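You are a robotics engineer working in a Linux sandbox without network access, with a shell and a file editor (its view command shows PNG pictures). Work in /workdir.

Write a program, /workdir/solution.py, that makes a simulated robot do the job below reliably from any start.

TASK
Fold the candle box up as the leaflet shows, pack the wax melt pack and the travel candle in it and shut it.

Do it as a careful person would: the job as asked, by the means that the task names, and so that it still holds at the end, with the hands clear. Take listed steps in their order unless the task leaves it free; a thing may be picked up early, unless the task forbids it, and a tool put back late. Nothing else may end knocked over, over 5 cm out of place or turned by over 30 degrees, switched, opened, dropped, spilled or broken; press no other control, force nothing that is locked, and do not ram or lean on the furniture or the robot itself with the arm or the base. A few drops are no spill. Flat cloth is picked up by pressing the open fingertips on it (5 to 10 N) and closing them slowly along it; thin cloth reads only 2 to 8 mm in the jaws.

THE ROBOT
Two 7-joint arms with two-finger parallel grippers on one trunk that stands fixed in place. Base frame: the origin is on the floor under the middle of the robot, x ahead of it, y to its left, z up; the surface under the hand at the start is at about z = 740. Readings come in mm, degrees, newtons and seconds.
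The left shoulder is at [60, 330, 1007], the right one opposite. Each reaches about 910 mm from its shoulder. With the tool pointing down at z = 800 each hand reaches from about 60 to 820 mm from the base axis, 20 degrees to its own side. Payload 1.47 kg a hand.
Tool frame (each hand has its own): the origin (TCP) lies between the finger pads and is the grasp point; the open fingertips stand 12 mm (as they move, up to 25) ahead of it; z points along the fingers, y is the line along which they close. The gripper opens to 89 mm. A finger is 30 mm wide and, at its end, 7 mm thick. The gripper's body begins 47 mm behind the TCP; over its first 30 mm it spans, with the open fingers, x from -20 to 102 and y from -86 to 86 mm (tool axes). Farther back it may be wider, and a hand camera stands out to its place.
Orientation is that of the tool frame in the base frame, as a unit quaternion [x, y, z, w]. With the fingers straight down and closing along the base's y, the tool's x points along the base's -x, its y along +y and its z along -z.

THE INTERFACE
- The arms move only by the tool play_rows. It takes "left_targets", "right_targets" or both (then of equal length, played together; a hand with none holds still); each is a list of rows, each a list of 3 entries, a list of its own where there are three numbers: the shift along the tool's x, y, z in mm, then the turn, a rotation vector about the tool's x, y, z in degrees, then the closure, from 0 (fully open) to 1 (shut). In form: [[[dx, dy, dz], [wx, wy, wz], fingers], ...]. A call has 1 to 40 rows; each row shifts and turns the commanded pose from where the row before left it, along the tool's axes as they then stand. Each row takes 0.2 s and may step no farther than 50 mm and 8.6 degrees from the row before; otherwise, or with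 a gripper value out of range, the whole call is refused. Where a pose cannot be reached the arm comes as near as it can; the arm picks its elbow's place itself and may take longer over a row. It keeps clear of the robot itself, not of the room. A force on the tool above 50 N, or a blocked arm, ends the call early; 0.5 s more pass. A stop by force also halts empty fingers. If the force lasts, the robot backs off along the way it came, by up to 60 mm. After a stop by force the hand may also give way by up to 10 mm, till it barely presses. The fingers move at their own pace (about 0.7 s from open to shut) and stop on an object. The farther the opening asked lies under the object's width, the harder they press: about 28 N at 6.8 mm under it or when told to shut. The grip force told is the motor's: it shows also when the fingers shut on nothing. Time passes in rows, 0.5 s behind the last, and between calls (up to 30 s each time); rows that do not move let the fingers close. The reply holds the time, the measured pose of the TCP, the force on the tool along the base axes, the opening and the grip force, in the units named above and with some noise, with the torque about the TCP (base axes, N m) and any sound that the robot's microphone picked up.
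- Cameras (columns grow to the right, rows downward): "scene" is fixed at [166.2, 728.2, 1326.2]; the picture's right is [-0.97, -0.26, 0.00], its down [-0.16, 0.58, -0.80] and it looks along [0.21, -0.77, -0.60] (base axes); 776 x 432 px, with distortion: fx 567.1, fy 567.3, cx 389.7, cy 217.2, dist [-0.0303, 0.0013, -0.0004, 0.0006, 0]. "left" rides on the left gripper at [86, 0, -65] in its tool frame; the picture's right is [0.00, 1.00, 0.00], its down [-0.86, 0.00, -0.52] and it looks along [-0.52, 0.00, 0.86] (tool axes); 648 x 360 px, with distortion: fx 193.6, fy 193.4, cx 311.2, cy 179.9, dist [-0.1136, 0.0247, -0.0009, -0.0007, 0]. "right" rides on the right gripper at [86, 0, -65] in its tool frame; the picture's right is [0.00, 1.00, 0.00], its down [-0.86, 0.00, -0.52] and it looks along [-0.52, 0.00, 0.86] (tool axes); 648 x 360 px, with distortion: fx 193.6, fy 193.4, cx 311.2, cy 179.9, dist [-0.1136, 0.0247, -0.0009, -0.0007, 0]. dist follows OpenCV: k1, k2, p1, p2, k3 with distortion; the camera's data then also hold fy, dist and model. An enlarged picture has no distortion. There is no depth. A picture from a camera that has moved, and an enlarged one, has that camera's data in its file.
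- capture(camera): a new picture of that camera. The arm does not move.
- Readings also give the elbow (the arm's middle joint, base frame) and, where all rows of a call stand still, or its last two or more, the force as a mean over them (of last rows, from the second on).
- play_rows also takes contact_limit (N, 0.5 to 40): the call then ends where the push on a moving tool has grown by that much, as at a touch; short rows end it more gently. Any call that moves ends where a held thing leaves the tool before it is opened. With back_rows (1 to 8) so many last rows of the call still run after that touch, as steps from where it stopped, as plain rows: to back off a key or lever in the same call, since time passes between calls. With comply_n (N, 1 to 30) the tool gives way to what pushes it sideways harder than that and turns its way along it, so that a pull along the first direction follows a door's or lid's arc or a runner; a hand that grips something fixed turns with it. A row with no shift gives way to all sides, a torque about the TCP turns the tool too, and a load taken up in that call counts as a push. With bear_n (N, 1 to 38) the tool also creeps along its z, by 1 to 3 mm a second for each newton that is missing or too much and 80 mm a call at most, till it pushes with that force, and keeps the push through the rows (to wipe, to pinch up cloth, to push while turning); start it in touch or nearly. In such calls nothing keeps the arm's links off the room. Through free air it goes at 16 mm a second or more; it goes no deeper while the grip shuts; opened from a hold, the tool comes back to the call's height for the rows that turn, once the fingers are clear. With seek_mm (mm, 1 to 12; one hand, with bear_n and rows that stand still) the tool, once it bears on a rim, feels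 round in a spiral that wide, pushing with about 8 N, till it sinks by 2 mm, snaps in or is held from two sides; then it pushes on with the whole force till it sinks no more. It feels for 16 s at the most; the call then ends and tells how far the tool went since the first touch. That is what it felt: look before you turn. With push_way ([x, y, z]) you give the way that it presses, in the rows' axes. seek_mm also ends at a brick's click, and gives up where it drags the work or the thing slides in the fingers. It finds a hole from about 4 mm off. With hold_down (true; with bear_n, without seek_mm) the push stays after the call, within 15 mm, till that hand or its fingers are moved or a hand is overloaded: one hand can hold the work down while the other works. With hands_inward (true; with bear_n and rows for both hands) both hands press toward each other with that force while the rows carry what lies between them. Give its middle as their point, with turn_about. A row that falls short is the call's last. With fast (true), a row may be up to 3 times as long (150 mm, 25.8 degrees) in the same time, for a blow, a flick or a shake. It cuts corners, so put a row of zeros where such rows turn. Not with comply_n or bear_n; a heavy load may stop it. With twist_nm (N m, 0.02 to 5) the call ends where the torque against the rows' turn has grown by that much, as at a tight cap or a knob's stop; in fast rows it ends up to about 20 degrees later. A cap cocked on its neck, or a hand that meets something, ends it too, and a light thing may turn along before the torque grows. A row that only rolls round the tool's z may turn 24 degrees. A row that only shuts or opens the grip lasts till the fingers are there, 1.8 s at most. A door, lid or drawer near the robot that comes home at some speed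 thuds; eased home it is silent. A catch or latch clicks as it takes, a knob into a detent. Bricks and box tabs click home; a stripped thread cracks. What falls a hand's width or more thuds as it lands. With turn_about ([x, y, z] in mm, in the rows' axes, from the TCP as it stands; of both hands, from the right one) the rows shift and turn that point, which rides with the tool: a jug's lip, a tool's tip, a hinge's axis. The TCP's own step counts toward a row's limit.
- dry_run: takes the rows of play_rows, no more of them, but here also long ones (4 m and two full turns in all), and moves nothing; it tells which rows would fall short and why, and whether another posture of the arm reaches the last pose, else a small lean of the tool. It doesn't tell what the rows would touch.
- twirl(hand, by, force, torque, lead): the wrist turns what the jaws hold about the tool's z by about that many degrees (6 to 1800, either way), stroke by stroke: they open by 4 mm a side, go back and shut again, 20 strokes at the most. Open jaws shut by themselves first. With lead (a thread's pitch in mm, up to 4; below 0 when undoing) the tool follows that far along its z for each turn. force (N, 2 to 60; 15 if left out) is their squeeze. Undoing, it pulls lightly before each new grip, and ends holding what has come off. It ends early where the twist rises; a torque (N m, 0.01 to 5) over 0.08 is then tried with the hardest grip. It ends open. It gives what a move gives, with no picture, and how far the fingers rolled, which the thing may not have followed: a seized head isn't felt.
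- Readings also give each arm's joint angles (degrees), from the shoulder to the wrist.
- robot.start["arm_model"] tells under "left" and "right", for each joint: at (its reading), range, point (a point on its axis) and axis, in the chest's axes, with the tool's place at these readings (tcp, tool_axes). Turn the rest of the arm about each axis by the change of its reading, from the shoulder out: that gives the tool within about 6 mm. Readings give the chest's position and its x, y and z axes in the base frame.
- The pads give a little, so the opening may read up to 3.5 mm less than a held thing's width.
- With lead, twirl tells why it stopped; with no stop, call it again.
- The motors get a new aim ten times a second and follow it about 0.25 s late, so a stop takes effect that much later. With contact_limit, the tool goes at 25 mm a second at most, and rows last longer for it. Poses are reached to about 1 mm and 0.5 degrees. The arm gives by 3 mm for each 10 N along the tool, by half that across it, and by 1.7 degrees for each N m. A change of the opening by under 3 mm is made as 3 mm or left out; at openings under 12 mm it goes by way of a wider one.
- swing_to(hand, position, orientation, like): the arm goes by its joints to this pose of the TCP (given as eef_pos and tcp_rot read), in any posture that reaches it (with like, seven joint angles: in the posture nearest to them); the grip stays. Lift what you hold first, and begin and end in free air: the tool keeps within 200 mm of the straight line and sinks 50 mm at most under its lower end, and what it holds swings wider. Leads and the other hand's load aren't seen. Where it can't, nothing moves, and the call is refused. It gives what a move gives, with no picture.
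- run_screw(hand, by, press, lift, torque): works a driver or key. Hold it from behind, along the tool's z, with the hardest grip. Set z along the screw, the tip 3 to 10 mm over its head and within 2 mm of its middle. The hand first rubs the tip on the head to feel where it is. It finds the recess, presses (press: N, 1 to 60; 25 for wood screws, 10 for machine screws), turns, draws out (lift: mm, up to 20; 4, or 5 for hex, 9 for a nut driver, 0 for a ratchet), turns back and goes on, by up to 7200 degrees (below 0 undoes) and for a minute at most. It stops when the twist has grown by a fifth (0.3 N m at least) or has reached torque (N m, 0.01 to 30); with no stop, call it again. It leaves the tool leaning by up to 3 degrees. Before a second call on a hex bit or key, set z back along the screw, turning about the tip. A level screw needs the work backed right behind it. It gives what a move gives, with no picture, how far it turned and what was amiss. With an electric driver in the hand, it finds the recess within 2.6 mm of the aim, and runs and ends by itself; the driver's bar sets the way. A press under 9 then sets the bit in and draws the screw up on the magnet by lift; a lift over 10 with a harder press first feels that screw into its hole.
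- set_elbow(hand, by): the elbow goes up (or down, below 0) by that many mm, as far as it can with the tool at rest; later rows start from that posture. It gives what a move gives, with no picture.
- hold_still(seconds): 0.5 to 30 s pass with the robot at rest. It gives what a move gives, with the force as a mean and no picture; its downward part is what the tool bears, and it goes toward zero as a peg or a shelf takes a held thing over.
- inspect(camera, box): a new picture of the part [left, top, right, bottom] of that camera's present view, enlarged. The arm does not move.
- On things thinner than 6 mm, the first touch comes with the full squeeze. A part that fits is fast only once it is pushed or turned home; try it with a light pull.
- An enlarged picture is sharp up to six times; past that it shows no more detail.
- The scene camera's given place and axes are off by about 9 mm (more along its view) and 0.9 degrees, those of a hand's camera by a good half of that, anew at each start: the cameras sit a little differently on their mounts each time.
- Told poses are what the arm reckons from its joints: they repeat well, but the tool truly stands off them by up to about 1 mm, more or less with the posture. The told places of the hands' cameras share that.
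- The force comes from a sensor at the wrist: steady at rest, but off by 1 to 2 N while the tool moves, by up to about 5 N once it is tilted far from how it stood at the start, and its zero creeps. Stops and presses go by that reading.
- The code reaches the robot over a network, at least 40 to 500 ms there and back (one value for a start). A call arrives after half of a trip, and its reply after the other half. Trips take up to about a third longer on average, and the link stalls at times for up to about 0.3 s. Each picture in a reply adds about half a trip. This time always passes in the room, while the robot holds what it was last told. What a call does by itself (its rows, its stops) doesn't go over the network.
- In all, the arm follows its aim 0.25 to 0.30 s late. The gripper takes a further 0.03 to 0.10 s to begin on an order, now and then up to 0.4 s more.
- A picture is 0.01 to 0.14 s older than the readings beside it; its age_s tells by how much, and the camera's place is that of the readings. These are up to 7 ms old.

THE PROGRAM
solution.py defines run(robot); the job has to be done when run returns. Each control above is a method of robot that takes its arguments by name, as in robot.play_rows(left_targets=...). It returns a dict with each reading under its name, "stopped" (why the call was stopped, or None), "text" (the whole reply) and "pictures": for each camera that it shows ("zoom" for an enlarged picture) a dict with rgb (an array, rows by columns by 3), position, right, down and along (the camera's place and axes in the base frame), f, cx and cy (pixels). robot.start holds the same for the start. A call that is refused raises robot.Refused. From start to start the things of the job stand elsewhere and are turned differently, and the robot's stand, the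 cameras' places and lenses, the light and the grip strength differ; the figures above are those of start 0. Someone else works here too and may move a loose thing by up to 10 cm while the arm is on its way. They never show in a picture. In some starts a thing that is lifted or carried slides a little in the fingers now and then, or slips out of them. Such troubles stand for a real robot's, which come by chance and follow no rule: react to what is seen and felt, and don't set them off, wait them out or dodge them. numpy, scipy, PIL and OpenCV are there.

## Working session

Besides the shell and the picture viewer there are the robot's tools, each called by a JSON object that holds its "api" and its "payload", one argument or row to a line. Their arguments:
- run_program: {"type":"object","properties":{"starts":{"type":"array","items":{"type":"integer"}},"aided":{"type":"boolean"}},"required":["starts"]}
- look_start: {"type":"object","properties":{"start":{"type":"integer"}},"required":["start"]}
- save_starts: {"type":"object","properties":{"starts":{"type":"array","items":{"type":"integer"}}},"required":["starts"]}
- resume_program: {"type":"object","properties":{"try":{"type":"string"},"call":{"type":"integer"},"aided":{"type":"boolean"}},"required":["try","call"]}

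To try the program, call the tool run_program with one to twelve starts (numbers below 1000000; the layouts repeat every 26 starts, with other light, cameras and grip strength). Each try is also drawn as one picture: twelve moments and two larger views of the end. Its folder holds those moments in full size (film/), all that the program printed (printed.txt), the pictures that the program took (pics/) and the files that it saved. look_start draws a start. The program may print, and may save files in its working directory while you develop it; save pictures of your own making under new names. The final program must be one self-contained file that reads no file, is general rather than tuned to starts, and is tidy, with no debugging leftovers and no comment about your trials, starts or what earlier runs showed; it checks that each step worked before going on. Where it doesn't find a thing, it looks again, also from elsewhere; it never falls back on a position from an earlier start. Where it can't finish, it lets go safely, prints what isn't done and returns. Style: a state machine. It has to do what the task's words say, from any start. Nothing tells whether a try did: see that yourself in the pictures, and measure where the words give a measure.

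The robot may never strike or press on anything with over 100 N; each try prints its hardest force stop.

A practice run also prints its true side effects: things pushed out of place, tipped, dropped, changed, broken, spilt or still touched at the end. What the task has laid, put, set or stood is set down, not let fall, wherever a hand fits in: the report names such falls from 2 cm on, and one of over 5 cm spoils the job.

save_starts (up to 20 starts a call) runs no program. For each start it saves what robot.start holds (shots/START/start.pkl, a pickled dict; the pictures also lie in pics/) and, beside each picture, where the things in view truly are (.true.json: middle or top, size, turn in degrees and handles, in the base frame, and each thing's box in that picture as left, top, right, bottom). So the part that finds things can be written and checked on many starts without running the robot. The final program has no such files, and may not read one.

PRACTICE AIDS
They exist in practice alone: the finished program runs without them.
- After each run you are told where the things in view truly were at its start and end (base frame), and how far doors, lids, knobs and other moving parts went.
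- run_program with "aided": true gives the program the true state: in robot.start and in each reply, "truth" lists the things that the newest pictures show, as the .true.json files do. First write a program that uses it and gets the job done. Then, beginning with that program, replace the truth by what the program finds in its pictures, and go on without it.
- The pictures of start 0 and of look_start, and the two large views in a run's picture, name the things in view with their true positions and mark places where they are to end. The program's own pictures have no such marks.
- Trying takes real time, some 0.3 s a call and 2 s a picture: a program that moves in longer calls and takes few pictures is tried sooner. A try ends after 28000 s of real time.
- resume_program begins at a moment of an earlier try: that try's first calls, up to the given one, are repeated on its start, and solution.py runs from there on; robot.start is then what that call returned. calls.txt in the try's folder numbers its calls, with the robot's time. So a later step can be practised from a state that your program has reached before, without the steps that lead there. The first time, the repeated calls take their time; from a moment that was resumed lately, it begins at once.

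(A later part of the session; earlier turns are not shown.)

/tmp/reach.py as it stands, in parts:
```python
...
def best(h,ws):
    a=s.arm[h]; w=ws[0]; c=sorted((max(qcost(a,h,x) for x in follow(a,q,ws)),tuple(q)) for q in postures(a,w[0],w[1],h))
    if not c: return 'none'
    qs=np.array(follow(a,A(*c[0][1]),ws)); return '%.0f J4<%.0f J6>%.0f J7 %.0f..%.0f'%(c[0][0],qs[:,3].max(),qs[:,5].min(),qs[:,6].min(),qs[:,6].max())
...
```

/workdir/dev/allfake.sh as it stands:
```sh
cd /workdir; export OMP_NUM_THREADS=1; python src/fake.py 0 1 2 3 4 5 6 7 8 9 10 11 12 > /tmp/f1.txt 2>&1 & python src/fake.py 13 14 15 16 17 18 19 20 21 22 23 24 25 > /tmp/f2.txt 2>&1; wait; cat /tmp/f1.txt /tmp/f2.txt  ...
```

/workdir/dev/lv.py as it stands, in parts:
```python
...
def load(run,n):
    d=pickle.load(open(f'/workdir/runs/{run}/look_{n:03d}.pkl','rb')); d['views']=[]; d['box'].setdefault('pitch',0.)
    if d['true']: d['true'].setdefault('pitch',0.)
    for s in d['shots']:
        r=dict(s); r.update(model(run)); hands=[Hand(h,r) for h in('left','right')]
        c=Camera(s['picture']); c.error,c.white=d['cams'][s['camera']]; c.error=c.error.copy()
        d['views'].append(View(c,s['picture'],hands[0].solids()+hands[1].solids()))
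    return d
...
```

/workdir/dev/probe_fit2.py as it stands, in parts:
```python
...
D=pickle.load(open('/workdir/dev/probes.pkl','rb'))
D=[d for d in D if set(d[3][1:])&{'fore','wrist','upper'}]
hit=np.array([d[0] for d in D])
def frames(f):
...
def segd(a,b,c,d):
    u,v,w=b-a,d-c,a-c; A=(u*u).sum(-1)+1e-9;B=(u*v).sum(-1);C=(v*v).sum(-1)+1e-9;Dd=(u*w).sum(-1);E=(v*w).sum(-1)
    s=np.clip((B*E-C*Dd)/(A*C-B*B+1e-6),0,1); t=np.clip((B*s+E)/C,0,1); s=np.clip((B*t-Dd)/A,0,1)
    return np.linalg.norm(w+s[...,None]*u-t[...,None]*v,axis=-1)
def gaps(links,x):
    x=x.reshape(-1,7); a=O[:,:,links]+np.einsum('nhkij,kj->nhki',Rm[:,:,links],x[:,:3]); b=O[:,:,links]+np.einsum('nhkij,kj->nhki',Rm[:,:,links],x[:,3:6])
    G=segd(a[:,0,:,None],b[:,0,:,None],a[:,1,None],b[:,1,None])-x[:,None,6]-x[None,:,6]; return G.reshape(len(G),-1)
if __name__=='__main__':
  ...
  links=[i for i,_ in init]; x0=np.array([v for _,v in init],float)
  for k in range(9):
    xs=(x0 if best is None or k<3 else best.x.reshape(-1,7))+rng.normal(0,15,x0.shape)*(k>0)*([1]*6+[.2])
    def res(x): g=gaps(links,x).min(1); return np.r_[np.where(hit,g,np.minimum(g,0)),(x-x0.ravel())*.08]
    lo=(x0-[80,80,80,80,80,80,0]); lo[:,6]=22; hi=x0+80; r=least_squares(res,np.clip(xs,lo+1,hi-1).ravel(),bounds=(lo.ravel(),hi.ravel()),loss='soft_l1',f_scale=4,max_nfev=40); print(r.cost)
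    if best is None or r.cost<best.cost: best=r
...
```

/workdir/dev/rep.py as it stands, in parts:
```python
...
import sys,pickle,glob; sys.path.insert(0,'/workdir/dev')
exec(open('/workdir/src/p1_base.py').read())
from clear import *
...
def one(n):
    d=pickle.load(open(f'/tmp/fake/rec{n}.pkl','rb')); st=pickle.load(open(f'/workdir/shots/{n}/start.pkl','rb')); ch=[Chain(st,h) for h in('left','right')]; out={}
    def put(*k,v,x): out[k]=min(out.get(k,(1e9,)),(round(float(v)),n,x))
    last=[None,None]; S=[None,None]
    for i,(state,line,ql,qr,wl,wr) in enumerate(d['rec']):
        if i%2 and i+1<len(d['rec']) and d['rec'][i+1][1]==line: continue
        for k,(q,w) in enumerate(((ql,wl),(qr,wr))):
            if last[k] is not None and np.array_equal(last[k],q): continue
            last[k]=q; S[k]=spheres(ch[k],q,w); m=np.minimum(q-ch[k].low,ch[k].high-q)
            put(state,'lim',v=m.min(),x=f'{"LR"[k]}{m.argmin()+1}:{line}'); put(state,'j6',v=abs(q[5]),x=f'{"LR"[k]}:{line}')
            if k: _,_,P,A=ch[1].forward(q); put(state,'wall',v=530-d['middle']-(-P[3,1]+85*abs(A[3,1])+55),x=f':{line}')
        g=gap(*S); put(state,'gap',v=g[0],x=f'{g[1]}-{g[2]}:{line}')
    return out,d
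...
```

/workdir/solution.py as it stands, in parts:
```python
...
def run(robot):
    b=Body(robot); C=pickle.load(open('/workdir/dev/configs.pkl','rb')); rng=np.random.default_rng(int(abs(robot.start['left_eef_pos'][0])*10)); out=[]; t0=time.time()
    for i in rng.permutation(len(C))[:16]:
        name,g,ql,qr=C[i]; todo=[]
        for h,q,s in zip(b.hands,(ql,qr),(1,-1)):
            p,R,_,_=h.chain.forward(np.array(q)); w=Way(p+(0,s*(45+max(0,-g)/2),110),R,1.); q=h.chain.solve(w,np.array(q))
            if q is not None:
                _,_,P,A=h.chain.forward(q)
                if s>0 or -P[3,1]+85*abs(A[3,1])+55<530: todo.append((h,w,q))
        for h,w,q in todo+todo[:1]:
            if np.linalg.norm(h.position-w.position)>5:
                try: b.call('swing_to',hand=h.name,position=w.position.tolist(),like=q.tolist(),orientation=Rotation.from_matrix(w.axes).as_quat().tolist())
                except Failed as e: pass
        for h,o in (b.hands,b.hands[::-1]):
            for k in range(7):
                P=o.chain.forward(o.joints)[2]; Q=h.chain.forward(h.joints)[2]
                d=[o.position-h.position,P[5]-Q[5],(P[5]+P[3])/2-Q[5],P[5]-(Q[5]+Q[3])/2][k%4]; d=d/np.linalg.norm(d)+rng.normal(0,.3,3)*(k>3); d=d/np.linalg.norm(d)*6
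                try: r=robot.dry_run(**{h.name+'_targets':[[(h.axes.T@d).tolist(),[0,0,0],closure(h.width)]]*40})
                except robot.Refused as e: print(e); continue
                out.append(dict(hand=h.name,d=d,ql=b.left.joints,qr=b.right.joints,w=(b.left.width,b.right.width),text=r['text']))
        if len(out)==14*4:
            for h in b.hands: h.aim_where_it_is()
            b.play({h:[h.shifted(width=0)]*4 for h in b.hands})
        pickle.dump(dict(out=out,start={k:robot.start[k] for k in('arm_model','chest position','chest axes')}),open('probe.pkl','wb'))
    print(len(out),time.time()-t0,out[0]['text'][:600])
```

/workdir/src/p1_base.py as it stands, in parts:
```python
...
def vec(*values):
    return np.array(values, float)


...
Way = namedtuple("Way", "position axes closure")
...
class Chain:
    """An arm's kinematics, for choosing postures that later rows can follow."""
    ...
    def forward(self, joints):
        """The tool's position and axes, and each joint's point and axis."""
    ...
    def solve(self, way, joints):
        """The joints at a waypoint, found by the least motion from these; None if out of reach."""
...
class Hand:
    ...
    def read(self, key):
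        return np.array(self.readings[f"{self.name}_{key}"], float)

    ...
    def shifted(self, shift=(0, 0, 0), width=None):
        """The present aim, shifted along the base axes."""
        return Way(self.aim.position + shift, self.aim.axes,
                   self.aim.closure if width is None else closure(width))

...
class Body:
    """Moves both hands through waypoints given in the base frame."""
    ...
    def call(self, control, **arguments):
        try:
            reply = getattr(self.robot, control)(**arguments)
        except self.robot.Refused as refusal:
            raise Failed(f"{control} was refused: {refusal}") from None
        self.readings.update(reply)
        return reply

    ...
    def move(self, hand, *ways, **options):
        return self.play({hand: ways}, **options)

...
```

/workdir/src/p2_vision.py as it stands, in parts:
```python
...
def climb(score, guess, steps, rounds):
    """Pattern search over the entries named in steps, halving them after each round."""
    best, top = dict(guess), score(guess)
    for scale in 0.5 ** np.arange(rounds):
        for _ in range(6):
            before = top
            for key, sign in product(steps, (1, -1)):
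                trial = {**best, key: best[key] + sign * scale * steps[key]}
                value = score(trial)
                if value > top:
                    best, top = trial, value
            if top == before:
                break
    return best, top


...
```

```bash
cd /workdir; python - <<'E'
s=open('dev/probe_fit2.py').read()
s=s.replace("D=[d for d in D if set(d[3][1:])&{'fore','wrist','upper'}]\n","")
i=s.index('  init='); j=s.index('  for k in range(9)')
s=s[:i]+'''  init=[(1,[340,0,40,170,0,0,40]),(2,[170,0,0,0,0,0,35]),(2,[0,-30,0,0,30,0,35]),(3,[0,0,0,0,0,-76,35]),(3,[30,0,-76,-90,0,-76,35])]
  links=[i for i,_ in init]; x0=np.array([v for _,v in init],float)
'''+s[j:]
s=s.replace("lo[:,6]=22","lo[:,6]=12").replace("rng.normal(0,15","rng.normal(0,25")
open('dev/probe_fit2.py','w').write(s)
E
time OMP_NUM_THREADS=1 python dev/probe_fit2.py
```

```text
[array([-293.,   -0.,   53.]), array([342.,  -0.,  77.]), array([-97.,  -0., -76.]), array([-247.,   -0.,  -76.])]
18422.244657815907
22800.912120654586
20931.05173231341
19213.40122940106
17999.801268493284
18582.32286969671
16765.72936248835
16400.617358387968
18582.408714181176
[[   1.  270.  -22.  103.  150.   40.  -55.   12.]
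 [   2.  113.  -32.   60.   80.  -71.   64.   12.]
 [   2.   80.   24.   58.  -13.   37.  -80.   12.]
 [   3.   49.  -40.  -12.  -54.  -32.  -40.   12.]
 [   3.   47.   26. -140. -154.  -72.  -58.   12.]]
[-24. -22. -15.  -1.  11.  21.  48.] [-23. -14.   4.]
[153 315 319 275 312]
real	0m43.335s
user	0m37.107s
sys	0m5.497s
```

```bash
cd /workdir; python - <<'E'
s=open('dev/probe_fit2.py').read()
s=s.replace("(3,[30,0,-76,-90,0,-76,35])]","(3,[30,0,-76,-90,0,-76,35]),(4,[0,0,-130,0,0,-70,35]),(4,[40,0,-82,93,0,-82,18])]")
s=s.replace("; return G.reshape","; t=np.array(links)==4; G=G+1000*(t[:,None]&t[None]); return G.reshape").replace("range(9)","range(6)")
open('dev/probe_fit2.py','w').write(s)
E
time OMP_NUM_THREADS=1 python dev/probe_fit2.py
cat > /tmp/t.py <<'E'
import sys; sys.path.insert(0,'/workdir/dev')
import pickle,numpy as np
from probe_fit2 import segd
D=pickle.load(open('/workdir/dev/probes.pkl','rb')); hit=np.array([d[0] for d in D])
S=np.array([[[P[1],P[2],P[3],P[5],p-247*R[:,2],p-150*R[:,2]] for p,R,P,A in d[1]] for d in D])
G=segd(S[:,0,:-1,None],S[:,0,1:,None],S[:,1,None,:-1],S[:,1,None,1:]); n=G.shape[1]; G=G.reshape(len(G),-1); T={}
for h,g in zip(hit,G): i=g.argmin(); T.setdefault((h,*sorted((i//n,i%n))),[]).append(g.min())
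for k,v in sorted(T.items()): print(np.array(k),len(v),np.percentile(v,[0,10,25,50,75,90,100]))
E
python /tmp/t.py
```

```text
[array([-293.,   -0.,   53.]), array([342.,  -0.,  77.]), array([-97.,  -0., -76.]), array([-247.,   -0.,  -76.])]
17681.301061745628
18633.73461088536
17062.175969873595
16570.642997693783
15773.502666466342
16015.136731776107
[[   1.  260.   48.  120.  230.  -31.  -13.   12.]
 [   2.  108.    8.  -60.   80.  -72.   37.   12.]
 [   2.   19.   33.  -55.   65.    7.   72.   12.]
 [   3.   79.   -7.   18.    1.  -53.  -89.   12.]
 [   3.  -34.   40.  -59.  -89.  -47.  -64.   12.]
 [   4.  -74.   70. -147.   32.  -54.  -52.   12.]
 [   4.  -39.  -53. -133.   23.   80. -134.   12.]]
[-24. -21. -14.  -1.   9.  20.  60.] [-23. -16.   0.]
[137 265 230 133 204 151 254]
[array([-293.,   -0.,   53.]), array([342.,  -0.,  77.]), array([-97.,  -0., -76.]), array([-247.,   -0.,  -76.])]
[0 0 4] 1 [178. 178. 178. 178. 178. 178. 178.]
[0 2 2] 20 [ 85.  87.  96. 100. 120. 138. 148.]
[0 2 3] 34 [  9.  26.  49.  74. 109. 135. 208.]
[0 2 4] 52 [  1.  23.  37.  55.  85. 111. 149.]
[0 3 4] 7 [ 88.  93.  98. 125. 143. 170. 208.]
[0 4 4] 22 [ 69.  70.  73.  83. 111. 148. 183.]
[1 2 2] 10 [ 93.  96. 133. 145. 155. 156. 156.]
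[1 2 3] 174 [ 28.  51.  63.  81.  93.  98. 161.]
[1 2 4] 193 [  4.  48.  62.  82.  94.  98. 126.]
[1 3 3] 34 [ 51.  58.  67.  76.  94.  97. 103.]
[1 3 4] 89 [ 56.  68.  72.  77.  92.  99. 134.]
[1 4 4] 187 [ 55.  67.  71.  76.  87.  98. 156.]
real	1m10.787s
user	0m59.805s
sys	0m10.954s
```

```bash
cd /workdir
cat > /tmp/mk.py <<'E'
import sys,pickle; sys.path.insert(0,'/workdir/dev')
exec(open('/workdir/src/p1_base.py').read())
st=pickle.load(open('/workdir/shots/0/start.pkl','rb')); ch=Chain(st,'right'); C=[]
def m(q): _,_,P,A=ch.forward(q); return -P[3,1]+85*abs(A[3,1])+55
for n in (0,1,4,7,10,12,13,14,18,24):
    d=pickle.load(open(f'/tmp/fake/rec{n}.pkl','rb')); best={}
    for r in d['rec'][::4]: best[r[0]]=max(best.get(r[0],(0,)),(m(r[3]),r[3].tolist()))
    for k,(v,q) in best.items():
        if v>440 and np.abs(q).max()<165 and all(np.abs(np.subtract(q,c)[:5]).max()>14 for c in C): C.append(q)
print(len(C)); pickle.dump(C,open('/workdir/dev/configs.pkl','wb'))
E
python /tmp/mk.py; cat src/p1_base.py > solution.py; cat >> solution.py <<'E'
import pickle,time
def run(robot):
    b=Body(robot); C=pickle.load(open('/workdir/dev/configs.pkl','rb')); out=[]; h=b.right; ch=h.chain
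    def m(q): _,_,P,A=ch.forward(q); return -P[3,1]+85*abs(A[3,1])+55
    b.move(b.left,b.left.shifted((-50,200,50)))
    def go(w,q): return b.call('swing_to',hand='right',position=w.position.tolist(),like=q.tolist(),orientation=Rotation.from_matrix(w.axes).as_quat().tolist())
    def swivel(w,q,target):
        for _ in range(80):
            e=target-m(q)
            if abs(e)<1: break
            c=[ch.solve(w,q+s*vec(1.5,0,-1.5,0,0,0,0)*min(1,abs(e)/4)) for s in(1,-1)]; c=[x for x in c if x is not None]
            if not c: break
            q=min(c,key=lambda x:abs(target-m(x)))
        return q
    for i in np.random.default_rng(int(robot.start['left_eef_pos'][0]*10)).permutation(len(C))[:9]:
        p,R,_,_=ch.forward(np.array(C[i])); w=Way(p+(0,0,70),R,0.); q=ch.solve(w,np.array(C[i]))
        if q is None: continue
        try:
            for t in (420,450,*range(462,540,6)):
                q=swivel(w,q,t); r=go(w,q)
                if 'leant' in r['text'] or r['stopped']:
                    print(t,round(m(h.joints)),re.findall(r'\w+ leant[^\n]*',r['text'])); out.append((t,h.joints,True)); go(w,swivel(w,q,430)); break
            else: print('none',round(m(h.joints))); out.append((t,h.joints,False)); go(w,swivel(w,q,430))
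        except Failed as e: print(e)
    pickle.dump(out,open('wall.pkl','wb'))
E
```

```text
13
```

{"api": "run_program", "payload": {
  "starts": [0,7],
  "aided": true
}}

```text
start 0: the program ran to its end; ended at 100 s after 71 calls; force stops 0; side effects: none; picture: runs/057_start0/film.png
truly, at the start (base frame, mm): candle box middle [325.0, 135.0, 741.0], turned -172.0 degrees; wax melt pack middle [508.0, -74.0, 752.0], turned -130.0 degrees; candle box inside top [325.0, 134.0, 743.0], turned -172.0 degrees; travel candle middle [535.0, 172.0, 754.0], turned -81.0 degrees; candle box left lid wing middle [426.0, -17.0, 741.0], turned to 0.0 degrees (shut 90.0, open 0.0); candle box left back ear middle [424.0, 65.0, 741.0], turned to 0.0 degrees (shut 90.0, open 0.0); candle box lid middle [347.0, -25.0, 741.0], turned to -0.0 degrees (shut 90.0, open 0.0); candle box lid flap middle [358.0, -99.0, 741.0], turned to 0.0 degrees (shut 90.0, open 0.0); box leaflet middle [688.0, 72.0, 873.0], turned -91.0 degrees; candle box back wall middle [337.0, 52.0, 741.0], turned to -0.0 degrees (shut 90.0, open 0.0); candle box left side middle [413.0, 148.0, 741.0], turned to -0.0 degrees (shut 90.0, open 0.0); candle box right lid wing middle [270.0, -39.0, 741.0], turned to 0.0 degrees (shut 90.0, open 0.0); candle box left front ear middle [401.0, 232.0, 741.0], turned to -0.0 degrees (shut 90.0, open 0.0); candle box right back ear middle [249.0, 41.0, 741.0], turned to 0.0 degrees (shut 90.0, open 0.0); candle box wall top middle [310.0, 241.0, 741.0], turned to 0.0 degrees (shut 90.0, open 0.0); candle box inner wall middle [307.0, 263.0, 741.0], turned to 0.0 degrees (shut 90.0, open 0.0)
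truly, at the end (base frame, mm): candle box middle [325.0, 135.0, 741.0], turned -172.0 degrees; wax melt pack middle [508.0, -74.0, 752.0], turned -130.0 degrees; candle box inside top [325.0, 134.0, 743.0], turned -172.0 degrees; travel candle middle [535.0, 172.0, 754.0], turned -81.0 degrees; candle box left lid wing middle [426.0, -17.0, 741.0], turned to 0.0 degrees (shut 90.0, open 0.0); candle box left back ear middle [424.0, 65.0, 741.0], turned to 0.0 degrees (shut 90.0, open 0.0); candle box lid middle [347.0, -25.0, 741.0], turned to -0.0 degrees (shut 90.0, open 0.0); candle box lid flap middle [358.0, -99.0, 741.0], turned to 0.0 degrees (shut 90.0, open 0.0); box leaflet middle [692.0, 73.0, 873.0], turned -90.0 degrees; candle box back wall middle [337.0, 52.0, 741.0], turned to -0.0 degrees (shut 90.0, open 0.0); candle box left side middle [413.0, 148.0, 741.0], turned to -0.0 degrees (shut 90.0, open 0.0); candle box right lid wing middle [270.0, -39.0, 741.0], turned to 0.0 degrees (shut 90.0, open 0.0); towel middle [369.0, -261.0, 759.0], its own corners [[276.0, -264.0, 741.0], [359.0, -305.0, 741.0], [493.0, -282.0, 741.0], [440.0, -256.0, 772.0]], 20% lying open; candle box right back ear middle [249.0, 41.0, 741.0], turned to 0.0 degrees (shut 90.0, open 0.0); yellow t-shirt middle [340.0, 436.0, 768.0], its own corners (two of the hem, then the upper outer ends) [[277.0, 454.0, 742.0], [306.0, 367.0, 742.0], [336.0, 340.0, 741.0], [296.0, 518.0, 741.0]], the middle of its top edge [440.0, 415.0, 742.0], 20% lying open; candle box left front ear middle [401.0, 232.0, 741.0], turned to -0.0 degrees (shut 90.0, open 0.0)
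truly, parts that move: candle box left lid wing turns from 90 (shut) to 0 (open) degrees: 0 at the start, 0 to 0 on the way, 0 at the end; candle box left back ear turns from 90 (shut) to 0 (open) degrees: 0 at the start, 0 to 0 on the way, 0 at the end; candle box lid turns from 90 (shut) to 0 (open) degrees: -0 at the start, -0 to -0 on the way, -0 at the end; candle box lid flap turns from 90 (shut) to 0 (open) degrees: 0 at the start, 0 to 0 on the way, 0 at the end; candle box back wall turns from 90 (shut) to 0 (open) degrees: -0 at the start, -0 to -0 on the way, -0 at the end; candle box left side turns from 90 (shut) to 0 (open) degrees: -0 at the start, -0 to -0 on the way, -0 at the end; candle box right lid wing turns from 90 (shut) to 0 (open) degrees: 0 at the start, 0 to 0 on the way, 0 at the end; candle box left front ear turns from 90 (shut) to 0 (open) degrees: -0 at the start, -0 to -0 on the way, -0 at the end
492 489 ['forearm leant on something, up to 33 N']
492 490 ['forearm leant on something, up to 11 N']
none 485
498 493 ['forearm leant on something, up to 35 N']
498 490 ['forearm leant on something, up to 30 N']
420 490 ['forearm leant on something, up to 33 N']
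420 490 ['forearm leant on something, up to 37 N']
420 423 ['forearm leant on something, up to 19 N']
498 481 ['forearm leant on something, up to 21 N']

start 7: the program ran to its end; ended at 102 s after 79 calls; force stops 0; side effects: none; picture: runs/057_start7/film.png
truly, at the start (base frame, mm): candle box middle [319.0, 143.0, 741.0], turned -166.0 degrees; wax melt pack middle [522.0, -33.0, 752.0], turned 166.0 degrees; candle box inside top [319.0, 141.0, 743.0], turned -166.0 degrees; travel candle middle [517.0, 217.0, 754.0], turned -112.0 degrees; folded yellow t-shirt middle [620.0, 428.0, 771.0], turned -89.0 degrees; yellow t-shirt middle [340.0, 436.0, 768.0], its own corners (two of the hem, then the upper outer ends) [[277.0, 454.0, 742.0], [306.0, 367.0, 742.0], [336.0, 340.0, 741.0], [296.0, 518.0, 741.0]], the middle of its top edge [440.0, 415.0, 742.0], 20% lying open; candle box left lid wing middle [436.0, 3.0, 741.0], turned to 0.0 degrees (shut 90.0, open 0.0); folded yellow t-shirt middle [630.0, 432.0, 750.0], turned -91.0 degrees; candle box lid flap middle [378.0, -86.0, 741.0], turned to 0.0 degrees (shut 90.0, open 0.0); candle box lid middle [359.0, -14.0, 741.0], turned to -0.0 degrees (shut 90.0, open 0.0); box leaflet middle [691.0, 42.0, 873.0], turned -92.0 degrees; candle box left back ear middle [425.0, 85.0, 741.0], turned to 0.0 degrees (shut 90.0, open 0.0); candle box back wall middle [340.0, 62.0, 741.0], turned to -0.0 degrees (shut 90.0, open 0.0); candle box right lid wing middle [284.0, -36.0, 741.0], turned to 0.0 degrees (shut 90.0, open 0.0); candle box left front ear middle [383.0, 247.0, 741.0], turned to -0.0 degrees (shut 90.0, open 0.0); towel middle [369.0, -261.0, 759.0], its own corners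 [[276.0, -264.0, 741.0], [359.0, -305.0, 741.0], [493.0, -282.0, 741.0], [440.0, -256.0, 772.0]], 20% lying open
truly, at the end (base frame, mm): candle box middle [319.0, 143.0, 741.0], turned -166.0 degrees; wax melt pack middle [522.0, -33.0, 752.0], turned 166.0 degrees; candle box inside top [319.0, 141.0, 743.0], turned -166.0 degrees; travel candle middle [517.0, 217.0, 754.0], turned -112.0 degrees; towel middle [369.0, -261.0, 759.0], its own corners [[276.0, -264.0, 741.0], [359.0, -305.0, 741.0], [493.0, -282.0, 741.0], [440.0, -256.0, 772.0]], 20% lying open; candle box lid flap middle [378.0, -86.0, 741.0], turned to 0.0 degrees (shut 90.0, open 0.0); candle box lid middle [359.0, -14.0, 741.0], turned to -0.0 degrees (shut 90.0, open 0.0); candle box left lid wing middle [436.0, 3.0, 741.0], turned to 0.0 degrees (shut 90.0, open 0.0); pink tray middle [630.0, -323.0, 754.0], turned -90.0 degrees; candle box right lid wing middle [284.0, -36.0, 741.0], turned to 0.0 degrees (shut 90.0, open 0.0); yellow t-shirt middle [340.0, 436.0, 768.0], its own corners (two of the hem, then the upper outer ends) [[277.0, 454.0, 742.0], [306.0, 367.0, 742.0], [336.0, 340.0, 741.0], [296.0, 518.0, 741.0]], the middle of its top edge [440.0, 415.0, 742.0], 20% lying open; candle box back wall middle [340.0, 62.0, 741.0], turned to -0.0 degrees (shut 90.0, open 0.0); candle box left back ear middle [425.0, 85.0, 741.0], turned to 0.0 degrees (shut 90.0, open 0.0); box leaflet middle [695.0, 42.0, 873.0], turned -91.0 degrees; candle box right back ear middle [254.0, 41.0, 741.0], turned to 0.0 degrees (shut 90.0, open 0.0); folded yellow t-shirt middle [620.0, 428.0, 771.0], turned -89.0 degrees
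truly, parts that move: candle box left lid wing turns from 90 (shut) to 0 (open) degrees: 0 at the start, 0 to 0 on the way, 0 at the end; candle box lid flap turns from 90 (shut) to 0 (open) degrees: 0 at the start, 0 to 0 on the way, 0 at the end; candle box lid turns from 90 (shut) to 0 (open) degrees: -0 at the start, -0 to -0 on the way, -0 at the end; candle box left back ear turns from 90 (shut) to 0 (open) degrees: 0 at the start, 0 to 0 on the way, 0 at the end; candle box back wall turns from 90 (shut) to 0 (open) degrees: -0 at the start, -0 to -0 on the way, -0 at the end; candle box right lid wing turns from 90 (shut) to 0 (open) degrees: 0 at the start, 0 to 0 on the way, 0 at the end; candle box left front ear turns from 90 (shut) to 0 (open) degrees: -0 at the start, -0 to -0 on the way, -0 at the end; candle box left side turns from 90 (shut) to 0 (open) degrees: -0 at the start, -0 to -0 on the way, -0 at the end
492 487 ['forearm leant on something, up to 19 N']
498 488 ['forearm leant on something, up to 14 N']
none 486
492 489 ['forearm leant on something, up to 28 N']
498 489 ['forearm leant on something, up to 18 N']
420 488 ['forearm leant on something, up to 38 N']
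420 422 ['forearm leant on something, up to 7 N']
498 490 ['forearm leant on something, up to 21 N']
498 491 ['forearm leant on something, up to 17 N']
```

```bash
cd /workdir; ls; wc -l src/*
```

```text
__pycache__
dev
pics
runs
shots
solution.py
src
start0
    6 src/build.sh
  139 src/dev_tail.py
   68 src/fake.py
  340 src/p1_base.py
  380 src/p2_vision.py
  778 src/p3_job.py
 1711 total
```

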